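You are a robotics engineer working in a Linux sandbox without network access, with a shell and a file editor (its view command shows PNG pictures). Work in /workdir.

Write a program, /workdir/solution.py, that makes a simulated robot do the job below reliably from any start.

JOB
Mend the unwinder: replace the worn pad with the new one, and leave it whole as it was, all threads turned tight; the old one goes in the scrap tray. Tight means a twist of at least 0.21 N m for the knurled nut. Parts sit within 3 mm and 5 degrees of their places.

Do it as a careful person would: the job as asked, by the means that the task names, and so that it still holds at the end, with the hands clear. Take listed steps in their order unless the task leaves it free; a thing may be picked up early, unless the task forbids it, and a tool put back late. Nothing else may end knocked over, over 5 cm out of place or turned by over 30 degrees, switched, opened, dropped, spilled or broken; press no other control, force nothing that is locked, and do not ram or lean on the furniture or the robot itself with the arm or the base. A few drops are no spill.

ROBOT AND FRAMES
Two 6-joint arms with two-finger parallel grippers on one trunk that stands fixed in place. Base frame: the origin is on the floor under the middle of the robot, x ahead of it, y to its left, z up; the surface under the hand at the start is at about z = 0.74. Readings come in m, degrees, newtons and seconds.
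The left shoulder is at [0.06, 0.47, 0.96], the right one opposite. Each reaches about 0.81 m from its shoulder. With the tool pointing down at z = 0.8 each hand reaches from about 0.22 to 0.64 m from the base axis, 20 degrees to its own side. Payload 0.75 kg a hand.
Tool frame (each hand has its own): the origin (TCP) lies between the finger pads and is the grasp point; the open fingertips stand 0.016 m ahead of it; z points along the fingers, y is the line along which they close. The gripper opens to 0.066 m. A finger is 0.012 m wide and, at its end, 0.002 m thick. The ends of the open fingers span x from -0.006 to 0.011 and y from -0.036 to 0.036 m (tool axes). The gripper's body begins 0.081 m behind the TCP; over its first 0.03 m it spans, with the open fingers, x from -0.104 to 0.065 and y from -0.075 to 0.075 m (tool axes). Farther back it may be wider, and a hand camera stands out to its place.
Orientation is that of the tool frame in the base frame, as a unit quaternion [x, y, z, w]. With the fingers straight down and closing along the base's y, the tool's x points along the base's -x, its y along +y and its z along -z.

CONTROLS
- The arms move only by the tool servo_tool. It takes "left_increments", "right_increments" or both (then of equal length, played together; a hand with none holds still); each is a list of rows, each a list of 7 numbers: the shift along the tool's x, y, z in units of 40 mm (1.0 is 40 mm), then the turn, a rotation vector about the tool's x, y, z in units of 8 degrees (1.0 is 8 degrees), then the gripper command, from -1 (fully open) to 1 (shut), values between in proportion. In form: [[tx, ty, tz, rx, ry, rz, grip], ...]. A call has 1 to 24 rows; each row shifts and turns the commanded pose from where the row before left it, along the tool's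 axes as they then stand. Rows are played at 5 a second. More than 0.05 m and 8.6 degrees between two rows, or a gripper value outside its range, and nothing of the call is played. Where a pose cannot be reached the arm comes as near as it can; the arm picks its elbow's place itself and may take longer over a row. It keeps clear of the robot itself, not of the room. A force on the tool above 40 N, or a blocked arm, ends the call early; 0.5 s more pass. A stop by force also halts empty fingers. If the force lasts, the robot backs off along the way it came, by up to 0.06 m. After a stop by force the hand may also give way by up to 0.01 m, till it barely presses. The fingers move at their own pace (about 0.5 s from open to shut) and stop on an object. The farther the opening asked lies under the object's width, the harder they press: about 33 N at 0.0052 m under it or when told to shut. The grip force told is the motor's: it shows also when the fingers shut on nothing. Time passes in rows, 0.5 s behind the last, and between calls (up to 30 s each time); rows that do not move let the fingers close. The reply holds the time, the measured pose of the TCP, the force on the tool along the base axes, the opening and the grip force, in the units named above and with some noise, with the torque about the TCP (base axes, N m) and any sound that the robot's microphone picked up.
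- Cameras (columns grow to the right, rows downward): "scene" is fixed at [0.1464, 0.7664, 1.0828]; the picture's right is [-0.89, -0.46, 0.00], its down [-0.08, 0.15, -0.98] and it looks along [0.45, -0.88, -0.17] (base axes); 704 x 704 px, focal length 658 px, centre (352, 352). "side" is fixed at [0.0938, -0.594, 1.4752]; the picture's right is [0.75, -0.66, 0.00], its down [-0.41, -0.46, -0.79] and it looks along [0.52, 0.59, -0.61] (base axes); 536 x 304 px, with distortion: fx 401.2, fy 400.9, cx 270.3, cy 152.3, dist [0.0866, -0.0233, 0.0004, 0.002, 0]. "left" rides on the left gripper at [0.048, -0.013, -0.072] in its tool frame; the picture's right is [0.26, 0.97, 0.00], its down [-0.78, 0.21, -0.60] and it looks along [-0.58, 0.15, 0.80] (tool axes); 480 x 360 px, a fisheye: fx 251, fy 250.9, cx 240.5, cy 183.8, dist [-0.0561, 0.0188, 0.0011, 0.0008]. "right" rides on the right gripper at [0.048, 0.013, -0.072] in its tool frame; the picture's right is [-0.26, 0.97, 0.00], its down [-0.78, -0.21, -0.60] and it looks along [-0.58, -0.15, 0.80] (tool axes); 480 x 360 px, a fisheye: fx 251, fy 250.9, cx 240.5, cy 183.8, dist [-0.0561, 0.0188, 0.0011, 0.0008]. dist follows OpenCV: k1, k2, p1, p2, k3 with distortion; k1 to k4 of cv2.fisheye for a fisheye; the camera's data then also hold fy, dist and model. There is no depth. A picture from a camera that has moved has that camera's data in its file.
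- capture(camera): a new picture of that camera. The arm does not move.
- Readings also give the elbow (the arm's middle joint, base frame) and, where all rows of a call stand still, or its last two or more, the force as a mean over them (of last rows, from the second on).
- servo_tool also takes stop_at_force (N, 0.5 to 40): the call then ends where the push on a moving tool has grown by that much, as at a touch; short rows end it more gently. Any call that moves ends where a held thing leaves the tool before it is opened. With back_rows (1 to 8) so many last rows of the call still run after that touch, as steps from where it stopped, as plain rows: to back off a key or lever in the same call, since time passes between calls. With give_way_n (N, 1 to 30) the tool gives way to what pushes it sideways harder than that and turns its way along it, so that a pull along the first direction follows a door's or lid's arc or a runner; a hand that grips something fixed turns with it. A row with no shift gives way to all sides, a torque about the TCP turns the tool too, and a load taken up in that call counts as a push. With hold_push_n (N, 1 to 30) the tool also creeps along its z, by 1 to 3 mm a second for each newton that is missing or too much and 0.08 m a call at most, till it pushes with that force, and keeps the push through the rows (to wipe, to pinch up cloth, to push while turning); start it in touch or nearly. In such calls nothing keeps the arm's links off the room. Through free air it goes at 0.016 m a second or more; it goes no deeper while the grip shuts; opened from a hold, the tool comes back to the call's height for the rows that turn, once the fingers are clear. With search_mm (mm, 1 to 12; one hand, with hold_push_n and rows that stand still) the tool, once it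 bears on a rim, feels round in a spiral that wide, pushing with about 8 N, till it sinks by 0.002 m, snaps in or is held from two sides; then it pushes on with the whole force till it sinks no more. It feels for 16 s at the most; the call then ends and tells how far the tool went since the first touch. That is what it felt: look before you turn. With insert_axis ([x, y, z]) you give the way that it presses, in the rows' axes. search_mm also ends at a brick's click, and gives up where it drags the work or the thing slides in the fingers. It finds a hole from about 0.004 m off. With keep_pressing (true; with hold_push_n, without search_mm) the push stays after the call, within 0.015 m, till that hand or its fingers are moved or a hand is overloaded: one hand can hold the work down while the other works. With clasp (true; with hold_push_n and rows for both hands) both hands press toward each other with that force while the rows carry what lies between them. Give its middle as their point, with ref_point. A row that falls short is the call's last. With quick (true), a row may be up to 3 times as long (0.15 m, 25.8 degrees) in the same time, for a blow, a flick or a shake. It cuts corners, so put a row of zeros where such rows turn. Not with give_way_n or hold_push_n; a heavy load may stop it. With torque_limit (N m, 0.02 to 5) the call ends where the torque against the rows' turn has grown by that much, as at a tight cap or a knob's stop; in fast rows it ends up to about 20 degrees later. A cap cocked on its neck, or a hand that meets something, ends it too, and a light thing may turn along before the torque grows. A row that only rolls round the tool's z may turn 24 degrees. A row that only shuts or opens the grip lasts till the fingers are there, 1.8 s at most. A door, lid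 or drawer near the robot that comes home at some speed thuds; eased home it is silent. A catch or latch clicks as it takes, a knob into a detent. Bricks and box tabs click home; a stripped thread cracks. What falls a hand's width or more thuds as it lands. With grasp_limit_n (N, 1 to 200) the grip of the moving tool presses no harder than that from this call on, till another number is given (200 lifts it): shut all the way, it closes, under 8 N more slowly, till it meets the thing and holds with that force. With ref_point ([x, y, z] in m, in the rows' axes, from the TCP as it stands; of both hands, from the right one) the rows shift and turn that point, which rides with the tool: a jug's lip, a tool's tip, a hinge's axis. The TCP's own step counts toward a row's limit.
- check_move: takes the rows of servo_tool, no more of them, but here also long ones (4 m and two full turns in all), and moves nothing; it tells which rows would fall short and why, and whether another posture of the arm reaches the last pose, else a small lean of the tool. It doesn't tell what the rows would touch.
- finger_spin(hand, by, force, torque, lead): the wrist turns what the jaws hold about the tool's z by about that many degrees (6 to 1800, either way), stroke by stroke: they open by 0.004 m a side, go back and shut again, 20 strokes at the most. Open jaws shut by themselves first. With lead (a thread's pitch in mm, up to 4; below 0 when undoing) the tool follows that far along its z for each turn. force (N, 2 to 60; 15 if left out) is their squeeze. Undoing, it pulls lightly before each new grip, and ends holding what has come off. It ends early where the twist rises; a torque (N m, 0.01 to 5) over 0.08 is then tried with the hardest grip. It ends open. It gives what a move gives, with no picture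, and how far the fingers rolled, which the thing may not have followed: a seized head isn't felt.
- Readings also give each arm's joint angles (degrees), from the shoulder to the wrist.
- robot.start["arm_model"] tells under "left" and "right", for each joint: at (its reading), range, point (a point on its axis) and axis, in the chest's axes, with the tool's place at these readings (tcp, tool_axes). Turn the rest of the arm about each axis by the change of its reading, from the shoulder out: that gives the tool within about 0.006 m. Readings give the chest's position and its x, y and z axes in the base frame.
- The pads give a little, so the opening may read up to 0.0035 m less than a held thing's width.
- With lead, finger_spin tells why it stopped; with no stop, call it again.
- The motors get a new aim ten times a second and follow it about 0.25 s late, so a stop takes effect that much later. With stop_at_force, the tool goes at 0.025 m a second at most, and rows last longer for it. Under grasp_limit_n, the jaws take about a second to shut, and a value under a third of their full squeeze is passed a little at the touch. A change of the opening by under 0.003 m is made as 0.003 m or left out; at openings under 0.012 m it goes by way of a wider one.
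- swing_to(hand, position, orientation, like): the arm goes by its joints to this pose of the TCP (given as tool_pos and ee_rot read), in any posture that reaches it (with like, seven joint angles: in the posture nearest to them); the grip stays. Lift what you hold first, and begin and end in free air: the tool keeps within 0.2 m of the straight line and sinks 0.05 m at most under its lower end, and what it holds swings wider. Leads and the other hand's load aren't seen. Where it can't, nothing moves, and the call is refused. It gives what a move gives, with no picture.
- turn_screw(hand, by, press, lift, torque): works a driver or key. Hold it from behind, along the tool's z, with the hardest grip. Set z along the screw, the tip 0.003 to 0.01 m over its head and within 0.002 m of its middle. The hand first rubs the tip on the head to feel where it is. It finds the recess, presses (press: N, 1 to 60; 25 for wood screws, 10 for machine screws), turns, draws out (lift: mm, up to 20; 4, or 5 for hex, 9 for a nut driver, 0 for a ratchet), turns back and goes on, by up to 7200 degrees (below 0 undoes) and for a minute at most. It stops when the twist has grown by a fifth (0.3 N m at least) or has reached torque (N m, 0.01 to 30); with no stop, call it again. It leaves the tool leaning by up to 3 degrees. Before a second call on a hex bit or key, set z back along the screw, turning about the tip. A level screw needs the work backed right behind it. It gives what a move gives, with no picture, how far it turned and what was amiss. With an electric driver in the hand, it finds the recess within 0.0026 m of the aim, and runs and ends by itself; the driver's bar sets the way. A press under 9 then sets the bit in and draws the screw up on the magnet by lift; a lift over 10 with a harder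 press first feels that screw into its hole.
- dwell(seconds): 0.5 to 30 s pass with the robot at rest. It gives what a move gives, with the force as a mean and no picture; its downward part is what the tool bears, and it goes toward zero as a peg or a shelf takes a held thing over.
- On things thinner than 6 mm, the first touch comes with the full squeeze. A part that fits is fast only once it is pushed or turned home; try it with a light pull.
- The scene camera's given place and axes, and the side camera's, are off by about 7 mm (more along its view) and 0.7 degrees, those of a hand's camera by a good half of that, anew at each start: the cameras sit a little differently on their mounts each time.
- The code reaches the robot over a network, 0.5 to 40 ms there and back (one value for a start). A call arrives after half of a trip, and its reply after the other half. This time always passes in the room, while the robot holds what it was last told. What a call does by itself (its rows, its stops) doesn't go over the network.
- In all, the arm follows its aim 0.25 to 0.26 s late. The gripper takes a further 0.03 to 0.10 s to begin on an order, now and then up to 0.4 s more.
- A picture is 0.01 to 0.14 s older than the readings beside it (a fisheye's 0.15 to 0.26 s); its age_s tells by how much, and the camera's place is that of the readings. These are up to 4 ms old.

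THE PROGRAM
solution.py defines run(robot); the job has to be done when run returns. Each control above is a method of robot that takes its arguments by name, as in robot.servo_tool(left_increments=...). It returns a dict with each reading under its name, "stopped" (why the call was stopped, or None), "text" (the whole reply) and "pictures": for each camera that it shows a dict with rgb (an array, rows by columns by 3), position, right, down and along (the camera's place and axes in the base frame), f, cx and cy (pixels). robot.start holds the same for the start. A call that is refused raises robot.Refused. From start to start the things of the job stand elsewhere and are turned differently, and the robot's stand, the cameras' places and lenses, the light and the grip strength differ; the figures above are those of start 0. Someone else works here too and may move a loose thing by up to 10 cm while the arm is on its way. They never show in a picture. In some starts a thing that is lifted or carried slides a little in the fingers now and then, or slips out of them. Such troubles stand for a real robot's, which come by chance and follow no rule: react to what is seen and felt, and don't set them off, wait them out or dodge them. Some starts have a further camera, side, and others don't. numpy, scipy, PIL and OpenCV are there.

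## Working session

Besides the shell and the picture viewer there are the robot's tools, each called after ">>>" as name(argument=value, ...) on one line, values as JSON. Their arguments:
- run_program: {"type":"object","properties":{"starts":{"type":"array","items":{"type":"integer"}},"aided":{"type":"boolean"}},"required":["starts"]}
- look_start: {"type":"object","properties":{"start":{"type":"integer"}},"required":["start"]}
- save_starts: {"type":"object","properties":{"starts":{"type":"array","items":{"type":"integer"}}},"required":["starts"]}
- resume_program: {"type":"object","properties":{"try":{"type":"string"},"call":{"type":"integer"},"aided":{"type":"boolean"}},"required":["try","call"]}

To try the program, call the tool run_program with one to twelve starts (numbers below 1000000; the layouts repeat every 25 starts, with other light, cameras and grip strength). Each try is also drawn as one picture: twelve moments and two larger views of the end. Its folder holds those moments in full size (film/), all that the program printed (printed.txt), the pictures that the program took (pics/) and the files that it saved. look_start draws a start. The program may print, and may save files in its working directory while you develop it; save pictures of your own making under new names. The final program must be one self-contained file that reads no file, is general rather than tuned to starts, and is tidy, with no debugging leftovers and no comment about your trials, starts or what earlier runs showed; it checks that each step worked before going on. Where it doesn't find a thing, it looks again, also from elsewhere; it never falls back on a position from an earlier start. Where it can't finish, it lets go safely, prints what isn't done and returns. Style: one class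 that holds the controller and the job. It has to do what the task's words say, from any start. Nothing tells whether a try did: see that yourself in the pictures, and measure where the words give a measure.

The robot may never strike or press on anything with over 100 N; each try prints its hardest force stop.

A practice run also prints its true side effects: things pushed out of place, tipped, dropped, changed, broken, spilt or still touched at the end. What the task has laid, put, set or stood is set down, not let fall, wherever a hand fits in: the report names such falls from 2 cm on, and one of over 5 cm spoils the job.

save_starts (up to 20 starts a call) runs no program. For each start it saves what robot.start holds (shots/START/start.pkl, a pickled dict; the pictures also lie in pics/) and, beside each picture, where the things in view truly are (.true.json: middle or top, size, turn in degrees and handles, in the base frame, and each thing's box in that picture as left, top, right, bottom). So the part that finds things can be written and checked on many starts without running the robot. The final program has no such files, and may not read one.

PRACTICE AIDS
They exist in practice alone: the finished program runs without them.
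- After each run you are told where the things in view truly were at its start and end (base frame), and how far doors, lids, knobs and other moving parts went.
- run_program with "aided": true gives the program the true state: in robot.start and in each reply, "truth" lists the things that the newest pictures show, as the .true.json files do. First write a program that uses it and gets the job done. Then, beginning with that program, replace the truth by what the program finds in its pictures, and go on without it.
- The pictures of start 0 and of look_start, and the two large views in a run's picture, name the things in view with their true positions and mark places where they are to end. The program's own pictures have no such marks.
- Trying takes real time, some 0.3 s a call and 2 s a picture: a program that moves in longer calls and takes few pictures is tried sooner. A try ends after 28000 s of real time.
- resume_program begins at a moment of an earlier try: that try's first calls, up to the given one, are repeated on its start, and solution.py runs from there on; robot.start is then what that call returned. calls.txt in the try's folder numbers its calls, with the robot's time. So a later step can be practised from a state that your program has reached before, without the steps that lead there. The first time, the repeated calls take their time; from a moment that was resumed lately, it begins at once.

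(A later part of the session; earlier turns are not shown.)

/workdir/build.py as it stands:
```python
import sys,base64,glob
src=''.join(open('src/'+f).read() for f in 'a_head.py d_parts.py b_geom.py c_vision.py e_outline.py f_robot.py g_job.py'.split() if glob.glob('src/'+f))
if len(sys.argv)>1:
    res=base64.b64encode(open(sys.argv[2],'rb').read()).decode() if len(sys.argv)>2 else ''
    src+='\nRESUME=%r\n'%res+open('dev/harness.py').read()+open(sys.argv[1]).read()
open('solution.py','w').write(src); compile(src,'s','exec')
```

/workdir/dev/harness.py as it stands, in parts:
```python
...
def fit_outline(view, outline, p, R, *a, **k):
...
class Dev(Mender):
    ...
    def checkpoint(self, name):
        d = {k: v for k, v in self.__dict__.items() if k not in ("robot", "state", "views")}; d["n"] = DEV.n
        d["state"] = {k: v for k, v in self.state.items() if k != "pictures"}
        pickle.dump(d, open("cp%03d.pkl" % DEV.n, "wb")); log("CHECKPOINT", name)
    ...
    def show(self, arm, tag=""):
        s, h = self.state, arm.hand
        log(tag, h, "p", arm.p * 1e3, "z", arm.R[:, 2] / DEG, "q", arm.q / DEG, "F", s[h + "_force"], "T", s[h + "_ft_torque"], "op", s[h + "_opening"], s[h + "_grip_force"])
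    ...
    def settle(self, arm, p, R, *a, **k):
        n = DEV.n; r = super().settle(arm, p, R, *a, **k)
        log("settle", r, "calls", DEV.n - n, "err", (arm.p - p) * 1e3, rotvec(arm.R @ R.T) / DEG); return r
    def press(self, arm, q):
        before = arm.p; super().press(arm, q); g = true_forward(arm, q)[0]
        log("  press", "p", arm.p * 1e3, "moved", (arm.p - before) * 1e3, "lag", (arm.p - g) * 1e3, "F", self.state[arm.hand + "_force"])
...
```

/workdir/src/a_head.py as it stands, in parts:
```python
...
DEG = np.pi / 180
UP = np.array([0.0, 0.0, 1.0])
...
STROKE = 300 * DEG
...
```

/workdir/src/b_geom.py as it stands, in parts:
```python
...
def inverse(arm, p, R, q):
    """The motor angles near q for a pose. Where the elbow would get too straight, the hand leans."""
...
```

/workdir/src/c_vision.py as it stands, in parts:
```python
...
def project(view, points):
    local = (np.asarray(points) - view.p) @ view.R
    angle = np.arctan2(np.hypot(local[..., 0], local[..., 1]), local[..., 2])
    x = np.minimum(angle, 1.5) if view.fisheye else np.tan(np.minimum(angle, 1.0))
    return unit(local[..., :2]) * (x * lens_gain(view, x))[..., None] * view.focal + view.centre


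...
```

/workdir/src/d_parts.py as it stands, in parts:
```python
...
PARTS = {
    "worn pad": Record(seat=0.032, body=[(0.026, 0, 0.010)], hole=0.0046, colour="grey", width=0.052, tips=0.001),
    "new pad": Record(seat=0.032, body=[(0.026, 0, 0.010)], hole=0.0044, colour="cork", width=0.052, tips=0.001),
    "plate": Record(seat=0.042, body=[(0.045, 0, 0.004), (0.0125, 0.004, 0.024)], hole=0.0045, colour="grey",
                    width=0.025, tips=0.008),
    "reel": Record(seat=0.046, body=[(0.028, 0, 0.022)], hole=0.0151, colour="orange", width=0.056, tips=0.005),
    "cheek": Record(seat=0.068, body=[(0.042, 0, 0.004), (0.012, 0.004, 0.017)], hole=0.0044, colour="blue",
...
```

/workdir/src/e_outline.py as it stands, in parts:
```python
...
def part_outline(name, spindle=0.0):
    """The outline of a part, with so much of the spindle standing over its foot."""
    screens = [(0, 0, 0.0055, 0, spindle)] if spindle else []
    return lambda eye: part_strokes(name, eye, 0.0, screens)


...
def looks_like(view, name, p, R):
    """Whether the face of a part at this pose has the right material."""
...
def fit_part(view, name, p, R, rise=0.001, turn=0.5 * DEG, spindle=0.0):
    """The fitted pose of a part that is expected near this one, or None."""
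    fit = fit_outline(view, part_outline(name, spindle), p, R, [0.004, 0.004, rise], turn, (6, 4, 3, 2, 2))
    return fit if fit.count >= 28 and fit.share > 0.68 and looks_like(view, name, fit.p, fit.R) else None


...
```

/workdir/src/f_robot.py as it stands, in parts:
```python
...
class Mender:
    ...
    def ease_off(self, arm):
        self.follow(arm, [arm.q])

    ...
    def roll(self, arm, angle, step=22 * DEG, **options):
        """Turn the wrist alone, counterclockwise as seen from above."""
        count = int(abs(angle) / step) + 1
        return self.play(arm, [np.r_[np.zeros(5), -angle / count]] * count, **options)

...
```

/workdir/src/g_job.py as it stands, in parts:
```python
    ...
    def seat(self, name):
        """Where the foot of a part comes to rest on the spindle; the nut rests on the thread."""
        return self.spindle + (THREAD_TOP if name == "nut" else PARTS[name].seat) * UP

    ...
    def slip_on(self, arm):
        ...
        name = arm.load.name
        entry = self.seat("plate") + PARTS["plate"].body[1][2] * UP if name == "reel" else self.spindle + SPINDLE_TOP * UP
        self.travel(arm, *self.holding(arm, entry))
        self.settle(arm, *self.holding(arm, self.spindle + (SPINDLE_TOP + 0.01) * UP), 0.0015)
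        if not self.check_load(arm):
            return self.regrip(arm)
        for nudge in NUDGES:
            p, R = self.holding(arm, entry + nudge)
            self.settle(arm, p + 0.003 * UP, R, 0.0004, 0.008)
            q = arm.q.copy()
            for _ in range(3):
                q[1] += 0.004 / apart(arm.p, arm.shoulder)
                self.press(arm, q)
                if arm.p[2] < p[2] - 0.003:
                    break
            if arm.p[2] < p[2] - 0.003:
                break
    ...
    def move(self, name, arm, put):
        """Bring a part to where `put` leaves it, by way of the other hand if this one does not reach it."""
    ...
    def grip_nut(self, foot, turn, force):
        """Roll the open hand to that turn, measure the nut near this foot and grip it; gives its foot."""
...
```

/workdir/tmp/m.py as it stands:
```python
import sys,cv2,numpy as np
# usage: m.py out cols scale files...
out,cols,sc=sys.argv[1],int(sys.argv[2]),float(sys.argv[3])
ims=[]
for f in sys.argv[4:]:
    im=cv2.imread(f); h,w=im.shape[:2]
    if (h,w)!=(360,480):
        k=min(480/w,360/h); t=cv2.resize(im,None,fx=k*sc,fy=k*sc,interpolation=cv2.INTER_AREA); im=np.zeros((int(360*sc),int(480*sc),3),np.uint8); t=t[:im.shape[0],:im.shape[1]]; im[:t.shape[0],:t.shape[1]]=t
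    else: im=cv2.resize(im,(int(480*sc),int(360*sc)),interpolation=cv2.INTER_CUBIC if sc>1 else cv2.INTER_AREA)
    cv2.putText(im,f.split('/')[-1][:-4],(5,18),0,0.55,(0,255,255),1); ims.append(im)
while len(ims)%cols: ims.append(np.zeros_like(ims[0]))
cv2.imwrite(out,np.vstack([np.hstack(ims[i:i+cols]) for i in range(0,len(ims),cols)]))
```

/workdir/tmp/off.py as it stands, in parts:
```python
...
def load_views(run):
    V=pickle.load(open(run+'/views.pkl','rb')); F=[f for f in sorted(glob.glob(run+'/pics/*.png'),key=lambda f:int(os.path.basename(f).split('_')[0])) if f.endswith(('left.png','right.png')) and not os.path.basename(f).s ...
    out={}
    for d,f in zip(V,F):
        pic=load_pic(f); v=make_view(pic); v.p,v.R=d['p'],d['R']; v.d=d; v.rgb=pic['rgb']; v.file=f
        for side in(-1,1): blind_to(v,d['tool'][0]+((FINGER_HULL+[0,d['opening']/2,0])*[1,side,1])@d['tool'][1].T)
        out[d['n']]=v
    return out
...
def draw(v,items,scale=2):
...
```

```bash
cd /workdir && grep -v truth runs/011_start8/log.txt | cut -c1-170 | sed 's/ dq .* F/ F/' | sed -n 1,150p
```

```text
413 >> move new pad left g t=551
413 >> pick_up left new pad t=551
413 >> plan_grasp left new pad [391.4 131.  740. ] t=551
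413 << plan_grasp (np.float64(-0.5347839914443204), 0.20943951023931956)
414 jaws left p [460.06 125.99 868.15] z [  7.24  -5.99 -56.52] q [42.18 34.28 77.49 -2.8  58.7  -2.08] F [-8.1, 8.2, -0.6] T [-0.1, -0.16, 0.0] op 0.0655 0.0
415 glide l [460.06 125.99 888.  ] err [0.18 0.85 0.03] [-0.   -0.28 -0.06] F [1.2, -0
416 glide l [392.44 130.38 888.  ] err [ 1.1  -1.32  2.5 ] [-0.22 -0.66 -0.3 ] F
418   fit v418_0.jpg fit_part n 80 share 0.83 p [391.26 130.53 739.66] moved [ 0.26 -0.07 -0.34] [0.11 0.07 0.  ]
419 glide l [392.3  129.91 803.18] err [-0.89 -0.24 -1.31] [-0.15  0.33  0.03] F
421   fit v421_0.jpg fit_part n 76 share 0.79 p [391.9  131.56 739.23] moved [ 1.04  0.24 -0.77] [ 0.16  0.05 -0.  ]
421 >> close_on left new pad [391.9  131.56 739.23] -0.5347839914443204 0.20943951023931956 t=560
422 glide l [392.94 130.95 771.75] err [-0.   2.2 -0.4] [0.34 0.17 0.34] F [-1.1, 1.9,
425 settle True calls 4 err [ 0.29 -0.23 -0.  ] [ 0.02 -0.27  0.19]
426   press p [392.96 130.5  767.8 ] moved [-0.27 -0.21 -3.95] lag [-0.17 -0.29  0.38] F [-5.8, 6.3, 2.9]
427   press p [392.57 130.63 762.92] moved [-0.38  0.12 -4.88] lag [-0.46 -0.25 -0.16] F [-4.5, 5.6, 2.3]
428   press p [392.01 131.26 758.48] moved [-0.57  0.64 -4.44] lag [-0.93  0.31 -0.27] F [-1.3, -1.0, 11.6]
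428 feel True to [392.94 130.95 758.75] short [-0.93  0.31 -0.27]
429 settle True calls 1 err [-0.18 -0.24  0.89] [-0.26  0.2   0.37]
430 jaws left p [393.71 129.75 759.11] z [ 10.36  -6.54 -55.97] q [48.26 36.5  98.8  -8.28 32.65 18.72] F [1.1, -0.9, -0.7] T [-0.11, -0.02, 0.03] op 0.0511 15.8
430 << close_on True
431 glide l [393.71 129.75 888.  ] err [-0.97 -0.08 -0.7 ] [ 0.02  0.34 -0.35] F
431 << pick_up None
431 >> slip_on left t=572
432 glide l [487.25 105.9  888.  ] err [ 0.76  1.64 -2.54] [0.2  0.45 0.41] F [-
433 glide l [487.25 105.9  873.18] err [ 1.35 -1.1   1.81] [-0.06 -0.57 -0.04] F [1.9,
434 settle True calls 2 err [ 0.68 -0.03  0.9 ] [ 0.15 -0.33 -0.03]
434 >> check_load left t=576
436   fit v436_0.jpg fit_part n 73 share 0.91 p [485.82 107.93 855.03] moved [-0.76 -0.09  0.83] [-0.    0.61  0.  ]
436 << check_load True
437 glide l [487.8  105.99 865.36] err [-0.48  0.57  0.36] [0.06 0.05 0.03] F [-1.6, 0
448 settle False calls 12 err [ 0.64  0.42 -0.49] [-0.22 -0.09  0.04]
449   press p [489.02 105.55 863.25] moved [ 0.58 -0.87 -1.62] lag [ 1.12 -1.32  2.39] F [0.7, -0.4, 2.6]
450   press p [487.41 107.1  858.33] moved [-1.61  1.56 -4.92] lag [ 0.07 -0.24  1.48] F [-0.7, 0.6, 3.3]
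451   press p [487.92 106.63 852.1 ] moved [ 0.51 -0.47 -6.23] lag [ 0.48 -0.38 -0.39] F [2.6, -2.1, 2.7]
452   press p [487.53 105.94 847.24] moved [-0.39 -0.69 -4.87] lag [ 0.07 -0.99  0.59] F [0.2, -0.1, 2.3]
453   press p [488.04 106.97 842.01] moved [ 0.5   1.02 -5.23] lag [0.54 0.12 1.21] F [-0.6, 1.4, 4.1]
454   press p [488.18 105.9  836.83] moved [ 0.15 -1.06 -5.18] lag [ 0.65 -0.86  1.87] F [0.3, -1.5, 3.8]
455   press p [487.32 106.82 828.78] moved [-0.86  0.91 -8.05] lag [-0.23  0.14 -0.33] F [-3.6, 2.2, 2.3]
456   press p [488.39 106.32 824.78] moved [ 1.07 -0.5  -4.  ] lag [ 0.8  -0.27  1.51] F [0.0, -1.5, 3.5]
457   press p [488.39 106.12 818.51] moved [ 0.   -0.2  -6.27] lag [ 0.77 -0.38  1.08] F [2.1, -2.1, 2.7]
458   press p [488.38 106.44 812.25] moved [-0.01  0.32 -6.26] lag [0.73 0.02 0.66] F [0.3, -0.7, 3.0]
459   press p [488.37 105.71 807.92] moved [-0.01 -0.74 -4.33] lag [ 0.69 -0.63  2.18] F [0.7, -0.4, 3.2]
460   press p [488.37 106.03 800.71] moved [ 0.01  0.32 -7.21] lag [ 0.67 -0.22  0.82] F [-8.4, 7.8, 2.9]
461   press p [489.03 105.48 795.99] moved [ 0.66 -0.54 -4.72] lag [ 1.3  -0.68  1.94] F [1.5, -2.5, 2.0]
462   press p [488.51 106.11 790.87] moved [-0.52  0.63 -5.12] lag [0.74 0.04 2.67] F [-3.3, 3.4, 6.6]
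463   press p [489.06 105.83 789.64] moved [ 0.55 -0.29 -1.23] lag [ 1.26 -0.16  7.28] F [-7.9, 7.0, 11.2]
464 feel False to [487.8  105.99 782.36] short [ 1.32 -0.15  7.49]
465 jaws left p [489.91 104.77 790.17] z [ 10.17  -8.6  -55.73] q [41.78 45.7  73.12 -2.6  47.6  -1.88] F [6.3, -7.1, -0.6] T [0.19, 0.13, -0.04] op 0.0659 0.0
466 glide l [489.91 104.77 825.17] err [-0.82  1.85 -1.23] [0.38 0.08 0.28] F [1.2, -0
466 >> is_seated new pad t=605
468   fit v468_0.jpg fit_part n 57 share 0.84 p [486.13 108.32 771.77] moved [0.35 0.32 0.47] [-0.14  0.03 -0.  ]
468 << is_seated True
468 << slip_on True
468 << move None
468 CHECKPOINT move ('new pad',)
468 >> move plate left g t=606
468 >> pick_up left plate t=606
468 >> plan_grasp left plate [486.5 381.  740. ] t=606
468 << plan_grasp (np.float64(-0.2056761986625144), 0.20943951023931956)
469 jaws left p [489.91 105.93 826.36] z [ 10.09  -8.15 -55.81] q [41.79 42.33 71.86 -2.99 52.61 -1.43] F [0.0, 0.1, -4.4] T [-0.13, -0.16, -0.04] op 0.0511 0.1
470 glide l [489.91 105.93 888.  ] err [-1.37  0.04 -2.29] [ 0.04  0.17 -0.27] F [1.7,
471 glide l [487.68 380.75 888.  ] err [ 0.1  -3.6   2.44] [-0.92 -0.65  0.09] F
473   fit v473_0.jpg fit_part n 96 share 1.00 p [484.82 379.75 738.64] moved [-0.28  0.15 -1.36] [-0.05 -0.49 -0.  ]
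474 glide l [486.   379.5  809.17] err [-1.54  2.26 -2.13] [0.21 0.57 0.12] F [0
476   fit v476_0.jpg fit_part n 92 share 0.98 p [484.21 379.94 739.57] moved [ 0.79  0.4  -0.43] [ 0.06 -0.28 -0.  ]
476 >> close_on left plate [484.21 379.94 739.57] -0.2056761986625144 0.20943951023931956 t=616
477 glide l [485.39 379.7  786.09] err [ 0.25 -1.03  0.47] [-0.19 -0.24 -0.03] F [2.1,
477 settle True calls 1 err [ 0.25 -1.03  0.47] [-0.19 -0.24 -0.03]
478   press p [486.32 379.13 782.37] moved [ 0.67  0.46 -4.18] lag [ 0.72  0.25 -0.09] F [-7.7, 1.7, 2.8]
479   press p [485.27 379.48 778.43] moved [-1.05  0.35 -3.95] lag [-0.27  0.4   0.06] F [-1.1, 0.3, 2.0]
480   press p [485.81 379.38 774.17] moved [ 0.54 -0.1  -4.25] lag [ 0.32  0.09 -0.1 ] F [-5.6, 2.2, 2.9]
481   press p [484.8  380.22 770.36] moved [-1.01  0.84 -3.82] lag [-0.64  0.72  0.17] F [1.4, -0.8, 3.0]
482   press p [485.13 380.41 766.24] moved [ 0.33  0.19 -4.11] lag [-0.26  0.71  0.15] F [2.1, -0.9, 2.8]
482 feel True to [485.39 379.7  766.09] short [-0.26  0.71  0.15]
485 settle True calls 3 err [0.41 0.08 1.25] [ 0.02 -0.26 -0.14]
486 jaws left p [484.67 378.17 766.03] z [ 11.72  -2.29 -56.04] q [ 13.74  30.19 109.73  -3.09  27.82  -1.41] F [1.4, -0.3, -0.2] T [-0.11, 0.24, 0.03] op 0.0233 13.0
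486 << close_on True
487 glide l [484.67 378.17 888.  ] err [-1.16  0.5  -0.13] [-0.44 -0.22  0.07] F
487 << pick_up None
487 >> slip_on left t=631
488 glide l [485.34 106.21 888.  ] err [ 0.16  2.85 -5.35] [ 0.92  0.55 -0.13] F
490 settle True calls 2 err [ 0.35 -1.22 -0.47] [ 0.93 -0.05 -0.45]
490 >> check_load left t=636
492   fit v492_0.jpg fit_part n 75 share 0.97 p [484.69 106.79 851.16] moved [-1.38 -0.42 -1.7 ] [-0.   -0.33 -0.01]
492 << check_load True
493 glide l [486.89 106.67 874.45] err [ 1.06 -0.65  1.98] [-0.13 -0.2  -0.16] F [4.5,
504 settle False calls 12 err [ 0.39 -0.24  0.05] [-0.28  0.02 -0.08]
505   press p [487.43 107.24 872.64] moved [ 0.15  0.81 -1.87] lag [0.63 0.4  2.15] F [0.1, -0.1, 1.5]
506   press p [486.48 107.38 868.02] moved [-0.95  0.14 -4.62] lag [0.19 0.1  1.55] F [-4.4, 4.5, 0.2]
507   press p [486.48 107.4  862.01] moved [ 0.01  0.03 -6.01] lag [-0.03  0.09  0.04] F [3.1, -2.6, 1.2]
508   press p [486.18 107.27 858.12] moved [-0.3  -0.13 -3.88] lag [-0.37  0.02  2.21] F [1.7, -2.1, 3.4]
509   press p [486.31 107.24 851.8 ] moved [ 0.12 -0.03 -6.33] lag [-0.28  0.05  1.93] F [0.7, -0.9, 2.8]
510   press p [486.39 107.19 845.79] moved [ 0.09 -0.05 -6.  ] lag [-0.23  0.07  1.98] F [1.7, -2.0, 2.8]
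511   press p [486.22 107.11 839.82] moved [-0.17 -0.08 -5.97] lag [-0.44  0.05  2.06] F [-5.7, 4.7, 1.9]
512   press p [486.87 106.89 833.59] moved [ 0.65 -0.22 -6.23] lag [ 0.17 -0.1   1.88] F [1.0, -0.7, 2.4]
513   press p [486.42 107.25 827.58] moved [-0.45  0.36 -6.01] lag [-0.32  0.32  1.92] F [-1.5, 1.5, 2.5]
514   press p [486.89 106.99 821.33] moved [ 0.47 -0.25 -6.25] lag [0.12 0.13 1.72] F [-2.7, 2.4, 2.7]
515   press p [486.41 107.53 813.43] moved [-0.48  0.54 -7.89] lag [-0.4   0.73 -0.12] F [-2.8, 1.9, 1.3]
516   press p [487.1  106.69 810.18] moved [ 0.69 -0.84 -3.25] lag [ 0.26 -0.04  2.68] F [0.7, 0.4, 4.7]
517   press p [487.4  106.63 809.88] moved [ 0.3  -0.06 -0.3 ] lag [ 0.51 -0.04  8.43] F [-1.8, 2.7, 12.5]
518 feel False to [486.89 106.67 801.45] short [ 0.35 -0.09  8.45]
519 jaws left p [487.94 107.34 810.13] z [  9.24  -7.44 -56.05] q [41.81 44.01 71.89 -2.98 52.03 -1.99] F [1.0, 0.1, -1.8] T [-0.09, -0.03, 0.0] op 0.0514 0.1
520 glide l [487.94 107.34 845.13] err [-1.14 -0.58 -0.8 ] [-0.07  0.4   0.05] F [0.4,
520 >> is_seated plate t=662
522   fit v522_0.jpg fit_part n 72 share 0.99 p [486.02 107.79 781.37] moved [ 0.24 -0.21  0.07] [-0.38 -0.18 -0.  ]
522 << is_seated True
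522 << slip_on True
522 << move None
522 CHECKPOINT move ('plate',)
522 >> move reel left g t=663
522 >> pick_up left reel t=663
522 >> plan_grasp left reel [405.  276.7 740. ] t=663
522 << plan_grasp (np.float64(-0.5105853775999636), 0.20943951023931956)
523 jaws left p [486.46 106.84 845.31] z [  8.7   -7.38 -56.15] q [41.84 41.11 69.99 -2.6  57.31 -2.08] F [-0.4, 0.2, -4.7] T [-0.13, -0.14, 0.0] op 0.0659 0.0
524 glide l [486.46 106.84 888.  ] err [-0.35  0.08 -1.16] [ 0.01 -0.01 -0.16] F [-0.1
525 glide l [406.06 276.11 888.  ] err [ 0.11 -1.91  3.99] [-1.02 -0.81  0.17] F
527   fit v527_0.jpg fit_part n 61 share 0.64 p [405.38 275.85 738.92] moved [ 0.38  0.35 -1.08] [ 0.02 -0.05  0.  ]
527   fit v527_0.jpg fit_part n 61 share 0.64 p [405.38 275.85 738.94] moved [ 0.78 -0.45 -1.06] [ 0.02 -0.05  0.  ]
527   fit v527_0.jpg fit_part n 3 share 0.08 p [317.32 202.36 740.35] moved [-3.28 -0.74  0.35] [ 0.   -0.02  0.  ]
527   fit v527_0.jpg fit_part n 9 share 0.15 p [438.67 157.41 739.06] moved [-1.93 -0.09 -0.94] [ 0.05 -0.01  0.  ]
527   fit v527_0.jpg fit_part n 12 share 0.17 p [488.52 168.51 739.33] moved [-0.08  2.61 -0.67] [-0.01 -0.02 -0.  ]
527   fit v527_0.jpg fit_part n 9 share 0.09 p [546.3  148.58 741.07] moved [ 2.5  -0.52  1.07] [-0.01  0.02  0.  ]
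527   fit v527_0.jpg fit_part n 9 share 0.17 p [488.28 157.41 739.52] moved [-0.32  1.11 -0.48] [-0.02 -0.    0.  ]
527 >> search reel t=670
528 glide l [370.1  296.25 930.  ] err [-0.44  0.85 -0.1 ] [ 0.53 -0.2  -0.02] F [1.2,
530   fit v530_0.jpg fit_part n 66 share 0.69 p [405.07 274.92 738.83] moved [ 1.27 -0.58 -1.17] [-0.01 -0.05  0.  ]
530 << search None
530 << pick_up None
530 >> pick_up left reel t=672
530 >> plan_grasp left reel [405.07 274.92 738.83] t=672
530 << plan_grasp (np.float64(-0.5144079574407108), 0.20943951023931956)
531 jaws left p [369.47 297.1  930.02] z [  0.16   0.54 -57.29] q [ 30.91   4.96 109.67  -3.2   65.43  -1.78] F [0.2, -0.4, -7.1] T [-0.19, -0.16, 0.03] op 0.0659 0.1
532 glide l [406.12 274.33 888.  ] err [-0.31 -0.68 -2.5 ] [-0.13  0.43 -0.08] F
534   fit v534_0.jpg fit_part n 63 share 0.66 p [405.72 275.92 739.21] moved [ 0.64 -0.21 -0.79] [ 0.04 -0.01  0.  ]
534   fit v534_0.jpg fit_part n 63 share 0.66 p [405.71 275.92 739.22] moved [ 1.04  0.19 -0.78] [ 0.04 -0.01  0.  ]
534   fit v534_0.jpg fit_part n 5 share 0.11 p [320.59 206.53 738.8 ] moved [-0.08  4.01 -1.2 ] [-0.02 -0.01 -0.  ]
534   fit v534_0.jpg fit_part n 7 share 0.11 p [490.11 164.65 740.03] moved [0.24 0.53 0.03] [-0.   -0.01  0.  ]
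534   fit v534_0.jpg fit_part n 9 share 0.18 p [490.95 149.91 742.14] moved [ 1.08 -4.61  2.14] [ 0.05  0.02 -0.  ]
534   fit v534_0.jpg fit_part n 8 share 0.08 p [542.98 148.47 738.6 ] moved [-2.09  1.15 -1.4 ] [-0.03 -0.05 -0.  ]
534   fit v534_0.jpg fit_part n 7 share 0.13 p [441.92 161.37 739.85] moved [ 0.05  0.85 -0.15] [-0.03 -0.    0.  ]
534 >> search reel t=676
535 glide l [370.25 294.6  930.  ] err [-0.3   0.39  3.71] [ 0.11 -0.29  0.17] F [-0.1
537   fit v537_0.jpg fit_part n 64 share 0.67 p [405.16 275.12 738.93] moved [ 0.09  0.19 -1.07] [ 0.03  0.01 -0.  ]
537   fit v537_0.jpg fit_part n 8 share 0.08 p [641.18 201.99 739.41] moved [-1.49  0.27 -0.59] [ 0.   -0.06  0.  ]
537   fit v537_0.jpg fit_part n 13 share 0.14 p [294.93 201.75 739.2 ] moved [ 0.26  1.23 -0.8 ] [-0.03  0.    0.  ]
537   fit v537_0.jpg fit_part n 11 share 0.11 p [293.85 211.86 739.88] moved [ 1.58  1.73 -0.12] [-0.    0.02 -0.  ]
537   fit v537_0.jpg fit_part n 18 share 0.19 p [308.9  197.65 739.23] moved [-1.37  3.13 -0.77] [-0.   -0.03 -0.  ]
537   fit v537_0.jpg fit_part n 9 share 0.09 p [637.19 232.83 739.64] moved [-0.68 -0.09 -0.36] [ 0.   -0.03  0.  ]
538 glide l [478.83 278.49 930.  ] err [-1.05 -1.19 -5.19] [0.08 0.62 0.04] F [-
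540   fit v540_0.jpg fit_part n 46 share 0.71 p [405.13 274.78 739.84] moved [-1.14 -0.14 -0.16] [-0.   -0.02  0.  ]
```

```bash
cd /workdir && grep -v truth runs/011_start8/log.txt | cut -c1-170 | sed 's/ dq .* F/ F/' | sed -n '150,$p' | grep -v "share 0.[0-2]" | grep -v glide | tail -75; cd runs/011_start8; ls v*.jpg | tr '\n' ' '; python3 ../../tmp/m.py ../../tmp/a.png 2 0.8 v527_0.jpg v421_0.jpg v436_0.jpg $(ls v*.jpg | tail -1)
```

```text
580 << search None
580 << pick_up None
580 >> pick_up left reel t=721
580 >> plan_grasp left reel [404.82 274.77 739.76] t=721
580 << plan_grasp (np.float64(-0.5150477840380588), 0.20943951023931956)
581 jaws left p [479.17 280.02 924.05] z [ -0.61   0.43 -57.29] q [25.85 24.36 82.44 -2.72 73.85 20.07] F [-9.3, 4.2, -1.0] T [-0.02, -0.19, -0.03] op 0.0659 0.1
584   fit v584_0.jpg fit_part n 60 share 0.62 p [405.46 276.08 738.85] moved [ 0.64  0.11 -1.15] [ 0.05 -0.07  0.  ]
584   fit v584_0.jpg fit_part n 61 share 0.64 p [405.48 276.07 738.83] moved [ 1.06 -0.71 -1.17] [ 0.04 -0.08  0.  ]
584 >> search reel t=725
587   fit v587_0.jpg fit_part n 63 share 0.66 p [405.23 274.95 738.99] moved [ 0.41  0.18 -1.01] [ 0.08 -0.03  0.  ]
590   fit v590_0.jpg fit_part n 47 share 0.72 p [404.98 274.7  739.54] moved [-1.04 -0.07 -0.46] [-0.02 -0.02 -0.  ]
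590 << search None
590 << pick_up None
590 >> pick_up left reel t=731
590 >> plan_grasp left reel [404.98 274.7  739.54] t=731
590 << plan_grasp (np.float64(-0.5150058191949985), 0.20943951023931956)
591 jaws left p [477.78 276.51 924.11] z [ -0.5    0.17 -57.29] q [26.24 24.25 82.6  -2.51 73.59 20.07] F [-9.7, 5.1, -0.8] T [-0.15, -0.15, -0.01] op 0.0659 0.1
594   fit v594_0.jpg fit_part n 60 share 0.62 p [405.5  275.69 738.85] moved [ 0.51 -0.21 -1.15] [-0.1  -0.02 -0.  ]
594   fit v594_0.jpg fit_part n 60 share 0.62 p [405.49 275.69 738.85] moved [ 0.91  0.19 -1.15] [-0.1  -0.02  0.  ]
594 >> search reel t=735
597   fit v597_0.jpg fit_part n 65 share 0.68 p [405.24 275.19 739.26] moved [ 0.25  0.49 -0.74] [-0.02  0.    0.  ]
600   fit v600_0.jpg fit_part n 44 share 0.72 p [404.88 274.9  739.09] moved [-1.3   0.2  -0.91] [-0. -0. -0.]
600 << search None
600 << pick_up None
600 >> pick_up left reel t=741
600 >> plan_grasp left reel [404.88 274.9  739.09] t=741
600 << plan_grasp (np.float64(-0.5146857804296334), 0.20943951023931956)
601 jaws left p [480.33 280.09 925.5 ] z [ -0.62   0.36 -57.29] q [25.76 24.45 81.99 -2.64 74.18 20.06] F [-8.9, 5.1, -2.0] T [-0.05, -0.22, -0.04] op 0.0659 0.0
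604   fit v604_0.jpg fit_part n 59 share 0.61 p [405.26 275.76 739.27] moved [ 0.38 -0.35 -0.73] [-0.01 -0.01  0.  ]
604   fit v604_0.jpg fit_part n 59 share 0.61 p [405.26 275.76 739.28] moved [ 0.78  0.05 -0.72] [-0.01 -0.01  0.  ]
604 >> search reel t=745
607   fit v607_0.jpg fit_part n 68 share 0.71 p [405.13 275.2  738.73] moved [ 0.25  0.3  -1.27] [0.01 0.03 0.  ]
607 << search None
607 << pick_up None
607 >> pick_up left reel t=747
607 >> plan_grasp left reel [405.13 275.2  738.73] t=747
607 << plan_grasp (np.float64(-0.5137215645153295), 0.20943951023931956)
608 jaws left p [369.22 296.27 928.8 ] z [ -0.25   0.46 -57.29] q [ 30.89   5.28 109.51  -2.89  65.59  -2.29] F [1.1, 0.7, -5.1] T [-0.18, -0.16, 0.0] op 0.0659 0.0
611   fit v611_0.jpg fit_part n 60 share 0.62 p [405.58 275.92 739.13] moved [ 0.46 -0.48 -0.87] [-0.01 -0.09  0.  ]
611   fit v611_0.jpg fit_part n 60 share 0.62 p [405.58 275.92 739.13] moved [ 0.85 -0.08 -0.87] [-0.01 -0.08  0.  ]
611 >> search reel t=751
614   fit v614_0.jpg fit_part n 64 share 0.67 p [405.06 274.73 739.08] moved [ 1.13 -0.47 -0.92] [0.02 0.06 0.  ]
617   fit v617_0.jpg fit_part n 46 share 0.71 p [405.12 274.89 739.19] moved [-1.21 -0.31 -0.81] [-0.   -0.01 -0.  ]
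617 << search None
617 << pick_up None
617 >> pick_up left reel t=757
617 >> plan_grasp left reel [405.12 274.89 739.19] t=757
617 << plan_grasp (np.float64(-0.5144127890995998), 0.20943951023931956)
618 jaws left p [478.99 277.58 925.91] z [ -0.83   0.2  -57.29] q [26.01 24.48 81.87 -2.39 74.4  20.09] F [-1.7, -0.2, 0.9] T [0.03, 0.22, -0.02] op 0.0659 0.0
621   fit v621_0.jpg fit_part n 63 share 0.66 p [405.84 275.61 739.05] moved [ 0.72 -0.49 -0.95] [-0.05 -0.1  -0.  ]
621   fit v621_0.jpg fit_part n 63 share 0.66 p [405.81 275.61 739.09] moved [ 1.09 -0.09 -0.91] [-0.06 -0.1   0.  ]
621 >> search reel t=761
624   fit v624_0.jpg fit_part n 65 share 0.68 p [405.16 275.27 738.61] moved [ 1.25 -0.82 -1.39] [0.07 0.01 0.  ]
627   fit v627_0.jpg fit_part n 45 share 0.73 p [405.14 274.97 739.41] moved [-1.17  0.08 -0.59] [-0.01 -0.01 -0.  ]
627 << search None
627 << pick_up None
627 >> pick_up left reel t=767
627 >> plan_grasp left reel [405.14 274.97 739.41] t=767
627 << plan_grasp (np.float64(-0.5142085665745578), 0.20943951023931956)
628 jaws left p [479.56 279.17 925.99] z [ -0.6    0.24 -57.29] q [25.86 24.32 82.11 -2.54 74.13 19.73] F [-9.9, 5.2, -2.1] T [-0.05, -0.21, -0.07] op 0.0659 0.0
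631   fit v631_0.jpg fit_part n 66 share 0.69 p [405.43 276.05 738.89] moved [ 0.29 -0.12 -1.11] [ 0.05 -0.08 -0.  ]
634   fit v634_0.jpg fit_part n 94 share 0.98 p [404.57 276.83 739.75] moved [ 0.34 -0.42 -0.25] [0.24 0.16 0.  ]
634 >> close_on left reel [404.57 276.83 739.75] -0.5142085665745578 0.20943951023931956 t=774
635 settle True calls 1 err [0.38 0.77 0.27] [0.05 0.23 0.  ]
636   press p [406.33 276.7  780.67] moved [ 0.33 -0.3  -3.87] lag [ 0.39 -0.17 -0.32] F [2.5, -1.8, 3.5]
637   press p [406.15 276.79 777.54] moved [-0.18  0.08 -3.13] lag [0.27 0.04 0.09] F [1.0, -0.7, 4.1]
638   press p [405.93 277.21 774.08] moved [-0.22  0.43 -3.46] lag [0.12 0.6  0.17] F [-2.7, 1.2, 3.7]
639   press p [407.06 275.59 771.07] moved [ 1.13 -1.63 -3.01] lag [ 1.31 -0.9   0.71] F [2.2, -0.3, 4.2]
640   press p [405.92 276.21 767.19] moved [-1.13  0.62 -3.87] lag [ 0.24 -0.15  0.38] F [1.1, -1.0, 3.6]
641   press p [406.39 275.8  764.12] moved [ 0.46 -0.41 -3.07] lag [ 0.76 -0.43  0.85] F [-3.0, 1.4, 3.6]
641 feel True to [405.62 276.23 763.27] short [ 0.76 -0.43  0.85]
642 settle True calls 1 err [1.04 0.08 0.9 ] [-0.03 -0.34  0.1 ]
643 jaws left p [406.68 276.68 762.69] z [ 10.64  -5.92 -55.99] q [ 30.56  26.26 118.92  -2.54  22.29  -2.45] F [-0.6, -0.2, 5.3] T [0.19, -0.01, -0.03] op 0.0536 12.0
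643 << close_on True
644 << pick_up None
v418_0.jpg v421_0.jpg v436_0.jpg v468_0.jpg v473_0.jpg v476_0.jpg v492_0.jpg v522_0.jpg v527_0.jpg v530_0.jpg v534_0.jpg v537_0.jpg v540_0.jpg v544_0.jpg v547_0.jpg v550_0.jpg v554_0.jpg v557_0.jpg v560_0.jpg v564_0.jpg v567_0.jpg v570_0.jpg v574_0.jpg v577_0.jpg v580_0.jpg v584_0.jpg v587_0.jpg v590_0.jpg v594_0.jpg v597_0.jpg v600_0.jpg v604_0.jpg v607_0.jpg v611_0.jpg v614_0.jpg v617_0.jpg v621_0.jpg v624_0.jpg v627_0.jpg v631_0.jpg v634_0.jpg 
```

View /workdir/tmp/a.png

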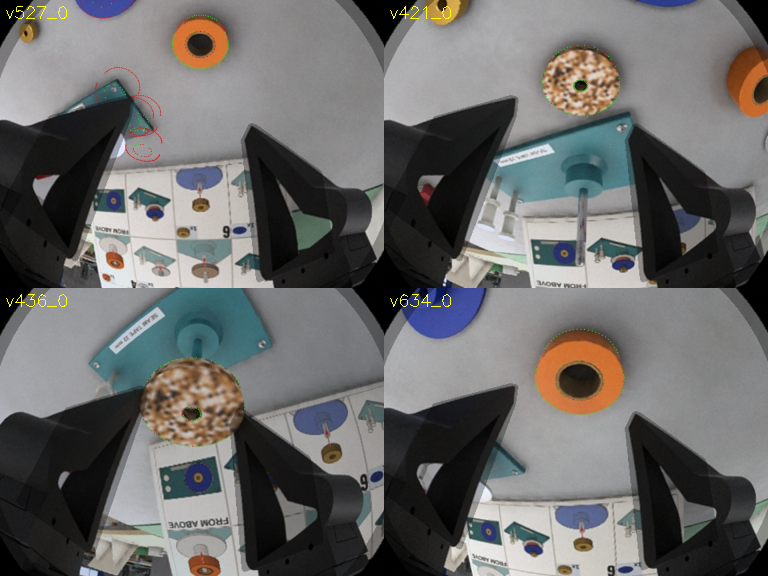

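```bash
cd /workdir && cat > tmp/t7.py <<'E'
exec(open('tmp/off.py').read())
V=load_views('runs/011_start8'); ims=[]
for n,name,p in ((527,'reel',(.4054,.2759,.739)),(530,'reel',(.405,.275,.739)),(634,'reel',(.4046,.2768,.7397)),(418,'new pad',(.3913,.1305,.7397))):
    v=V[n]; f=fit_outline(v,part_outline(name),np.array(p),np.eye(3),[.004,.004,.003],0.5*DEG,(6,4,3,2,2)); print(f.share,f.p)
    im=draw(v,[(part_outline(name),f.p,f.R)],6); c=(project(v,f.p+.01*UP)*6).astype(int)
    im=np.pad(im,((400,400),(400,400),(0,0))); ims.append(im[c[1]+50:c[1]+750,c[0]+50:c[0]+750])
cv2.imwrite('tmp/a.png',np.vstack([np.hstack(ims[:2]),np.hstack(ims[2:])]))
E
python3 tmp/t7.py; tail -5 runs/011_start8/log.txt | cut -c1-200; grep -n "stopped" runs/011_start8/log.txt | cut -c1-250
```

```text
0.10416666666666667 [0.41 0.27 0.74]
0.07291666666666667 [0.4  0.27 0.74]
0.09375 [0.4  0.28 0.74]
0.08333333333333333 [0.39 0.13 0.74]
642 settle True calls 1 err [1.04 0.08 0.9 ] [-0.03 -0.34  0.1 ]
643 jaws left p [406.68 276.68 762.69] z [ 10.64  -5.92 -55.99] q [ 30.56  26.26 118.92  -2.54  22.29  -2.45] F [-0.6, -0.2, 5.3] T [0.19, -0.01, -0.03] op 0.0536 12.0
643 << close_on True
644 glide l [406.68 276.68 888.  ] err [-1.87 -0.42 -0.17] [-0.05 -0.05 -0.04] dq [ -0.   -17.09  -4.76  -0.03  22.03  -0.01] qerr [ 0.19 -0.24  0.39 -0.02 -0.21  0.17] F [0.2, -1.1, -6.5]
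644 << pick_up None
```

View /workdir/tmp/a.png

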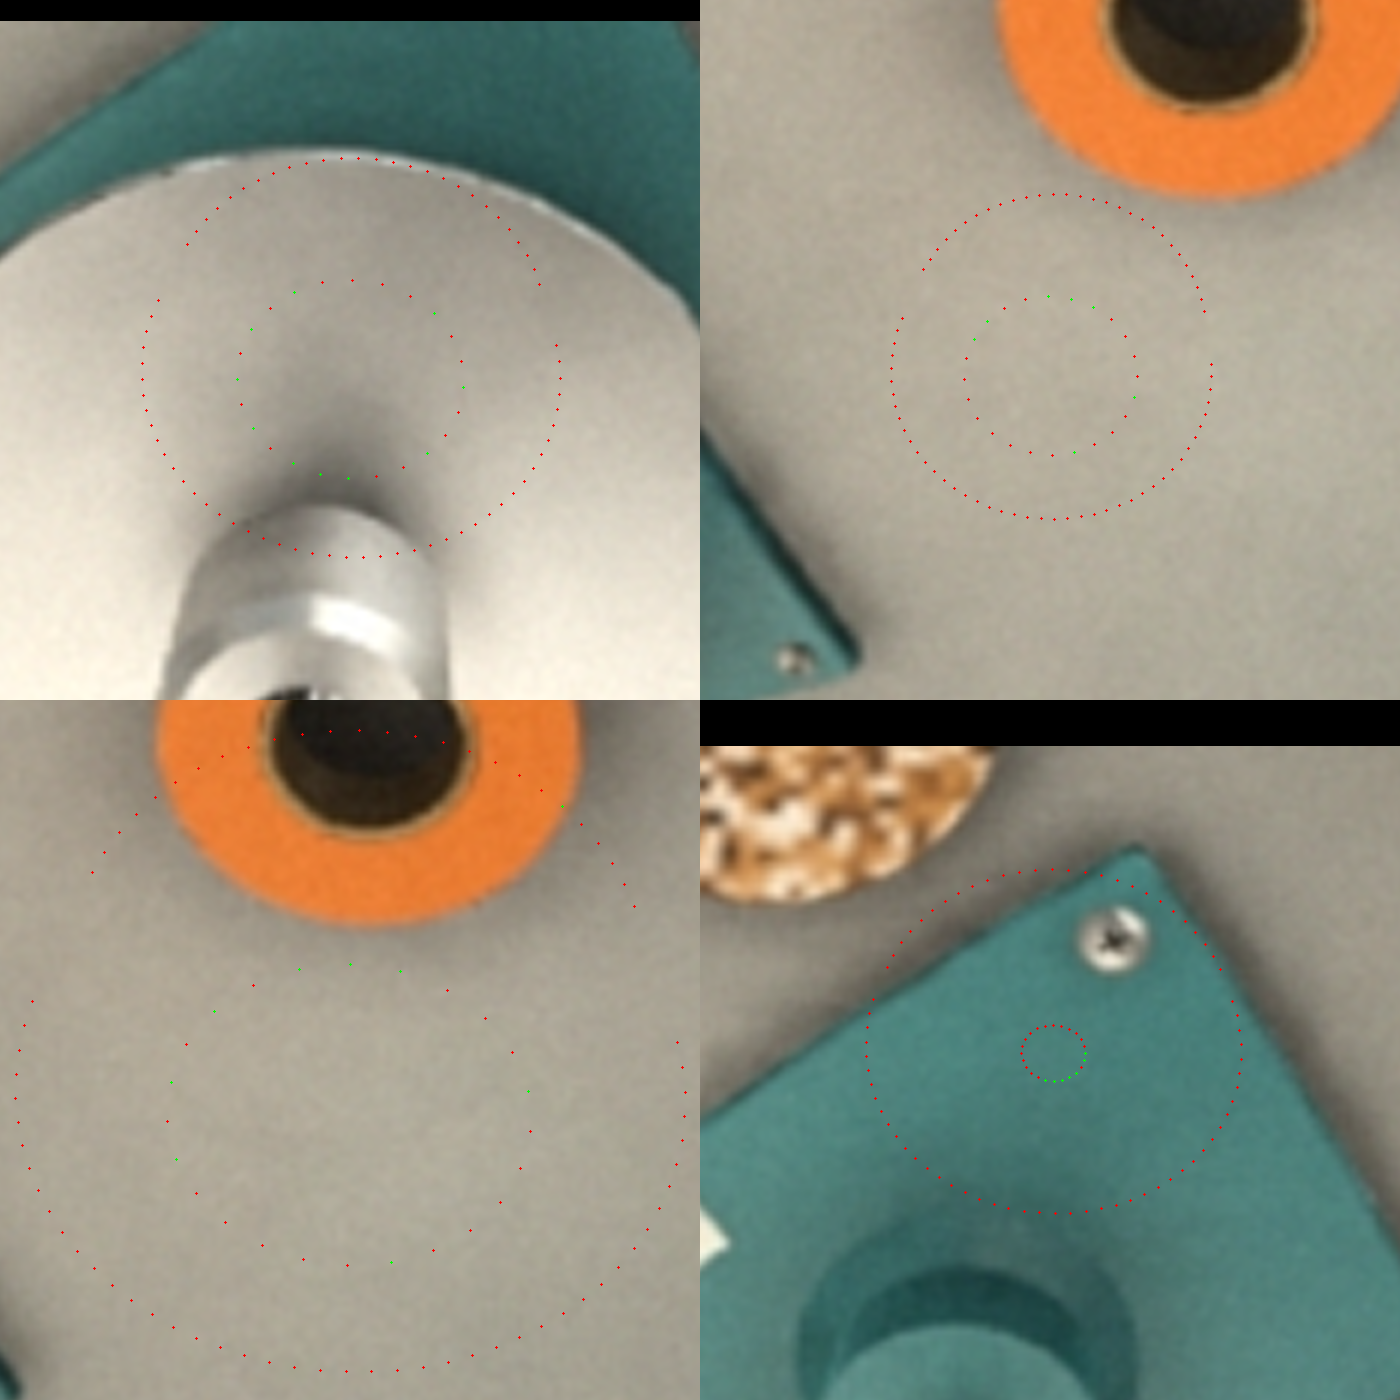

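```bash
cd /workdir && ls runs/011_start8/pics | head -8; sed -i 's/for d,f in zip(V,F):/for d,f in zip(V,F[len(F)-len(V):]):/' tmp/off.py; python3 tmp/t7.py
```

```text
467_left.json
467_left.png
472_left.json
472_left.png
475_left.json
475_left.png
490_left.json
490_left.png
0.6354166666666666 [0.41 0.28 0.74]
0.6875 [0.41 0.27 0.74]
0.96875 [0.4  0.28 0.74]
0.8333333333333334 [0.39 0.13 0.74]
```

View /workdir/tmp/a.png

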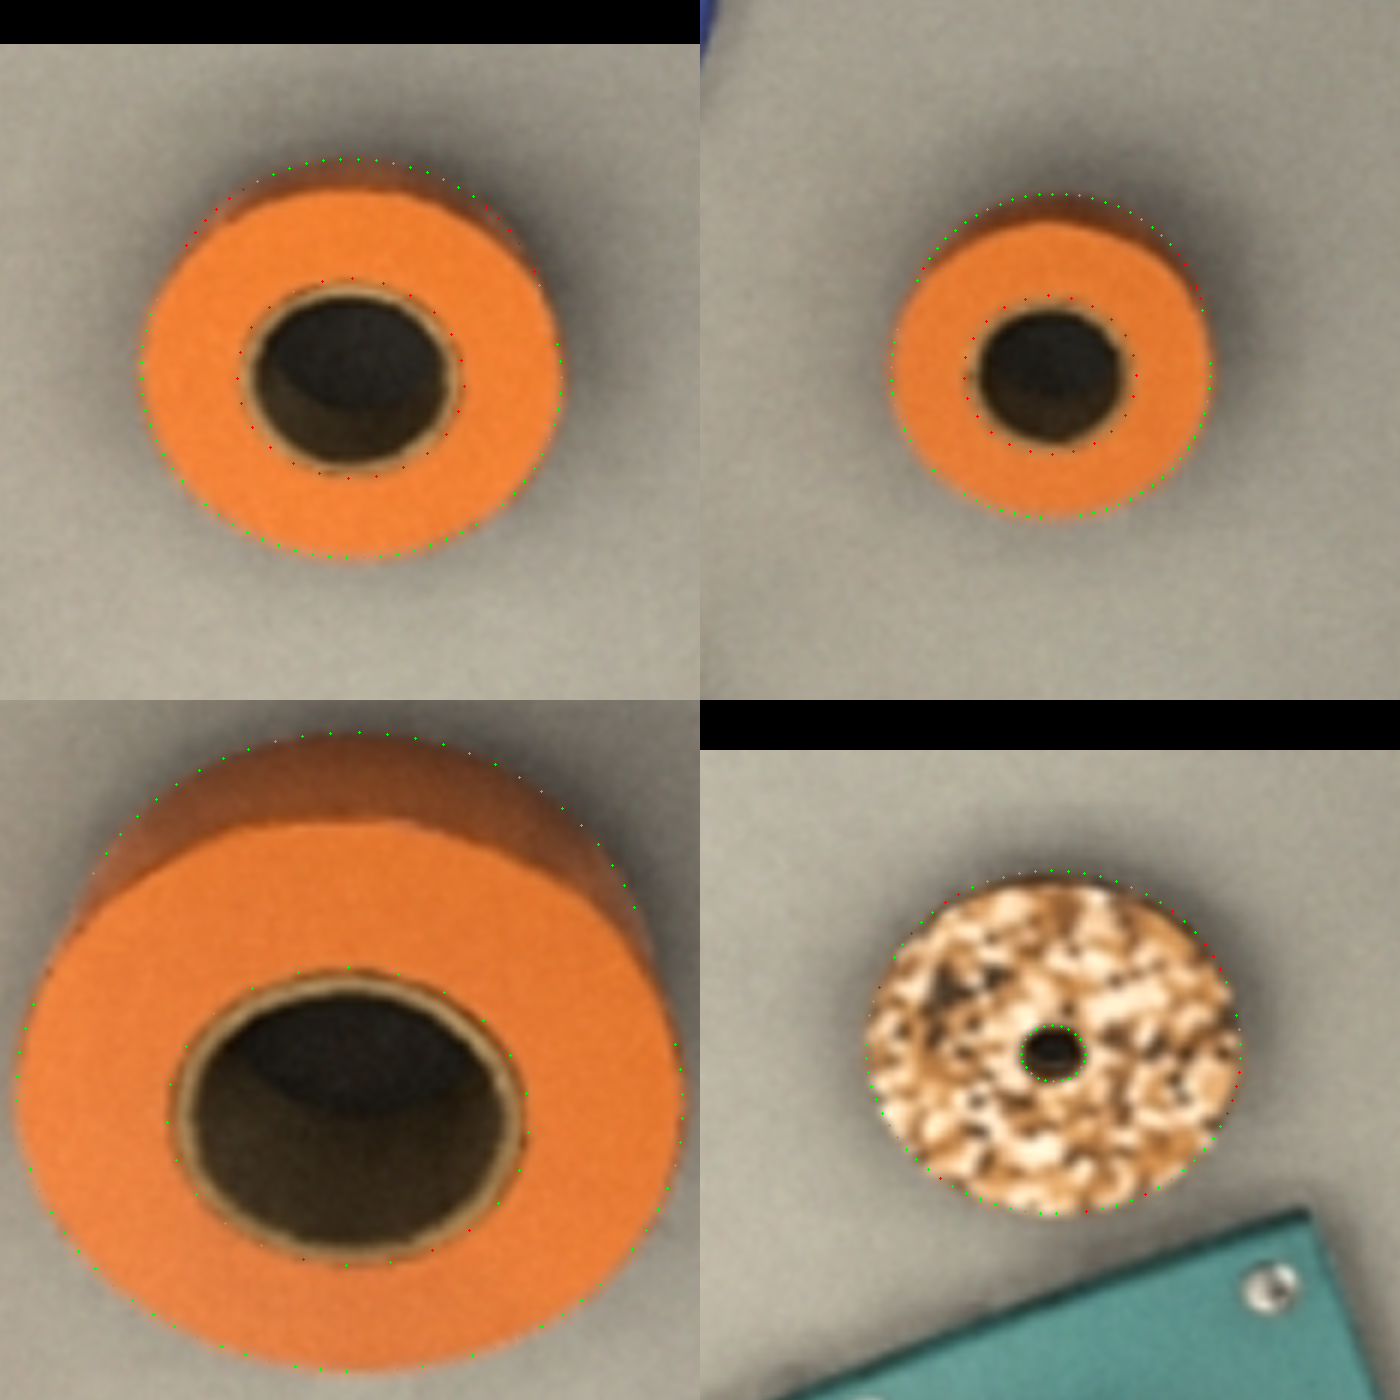

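```bash
cd /workdir && cat > tmp/t7.py <<'E'
exec(open('tmp/off.py').read())
V=load_views('runs/011_start8')
for r in (.0124,.0127,.013,.0133,.0136):
  PARTS['reel'].hole=r; o=''
  for n,name,p in ((527,'reel',(.4054,.2759,.739)),(530,'reel',(.405,.275,.739)),(540,'reel',(.405,.275,.739)),(634,'reel',(.4046,.2768,.7397))):
    v=V[n]; f=fit_outline(v,part_outline(name),np.array(p),np.eye(3),[.004,.004,.003],0.5*DEG,(6,4,3,2,2)); o+=f' {f.share:.2f} {f.p*1e3}'
  print(r,o)
E
python3 tmp/t7.py
```

```text
0.0124  0.88 [405.72 275.72 737.95] 0.94 [405.67 274.69 737.25] 0.99 [405.11 274.82 738.89] 0.95 [404.79 276.76 739.36]
0.0127  0.89 [405.55 275.77 738.51] 0.94 [405.45 274.78 737.88] 0.99 [405.16 274.8  739.64] 1.00 [404.71 276.78 739.52]
0.013  0.89 [405.34 275.84 739.16] 0.94 [405.19 274.88 738.63] 0.97 [405.2  274.78 740.18] 1.00 [404.46 276.85 739.93]
0.0133  0.89 [405.23 275.88 739.49] 0.94 [405.04 274.93 739.07] 0.98 [405.2  274.77 740.29] 1.00 [404.3  276.91 740.19]
0.0136  0.84 [405.25 275.87 739.39] 0.94 [404.99 274.94 739.17] 0.91 [405.19 274.77 740.17] 0.88 [404.52 276.84 739.79]
```

```bash
cd /workdir && python3 - <<'E'
def sub(f,a,b):
    s=open(f).read(); assert s.count(a)==1,(f,a,s.count(a)); open(f,'w').write(s.replace(a,b))
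sub('src/d_parts.py','hole=0.0151','hole=0.0131')
sub('src/e_outline.py','''    return fit if fit.count >= 28 and fit.share > 0.68 and looks_like(view, name, fit.p, fit.R) else None''','''    least = 0.68 if PARTS[name].colour == "grey" else 0.58
    return fit if fit.count >= 28 and fit.share > least and looks_like(view, name, fit.p, fit.R) else None''')
sub('src/g_job.py','self.settle(arm, p + 0.003 * UP, R, 0.0004, 0.008)','self.settle(arm, p + 0.003 * UP, R, 0.0006, 0.008)')
E
cat > dev/e10.py <<'E'
def run(robot):
    m=Dev(robot); w=m.worker
    for name in ("reel","cheek","nut"):
        m.move(name,w,m.slip_on)
    foot=m.seat('nut')
    for i in range(9):
        foot=m.grip_nut(foot,STROKE/2,12)
        m.press(w,inverse(w,w.p-0.002*UP,w.R,w.q)); m.show(w,'pressed')
        r=m.roll(w,-STROKE,torque_limit=0.15); m.show(w,'turned %s'%r); m.checkpoint('stroke')
        if not r: break
        m.ease_off(w); foot=foot-0.001*UP
E
python3 build.py dev/e10.py runs/011_start8/cp522.pkl
```

```text
(no output)
```

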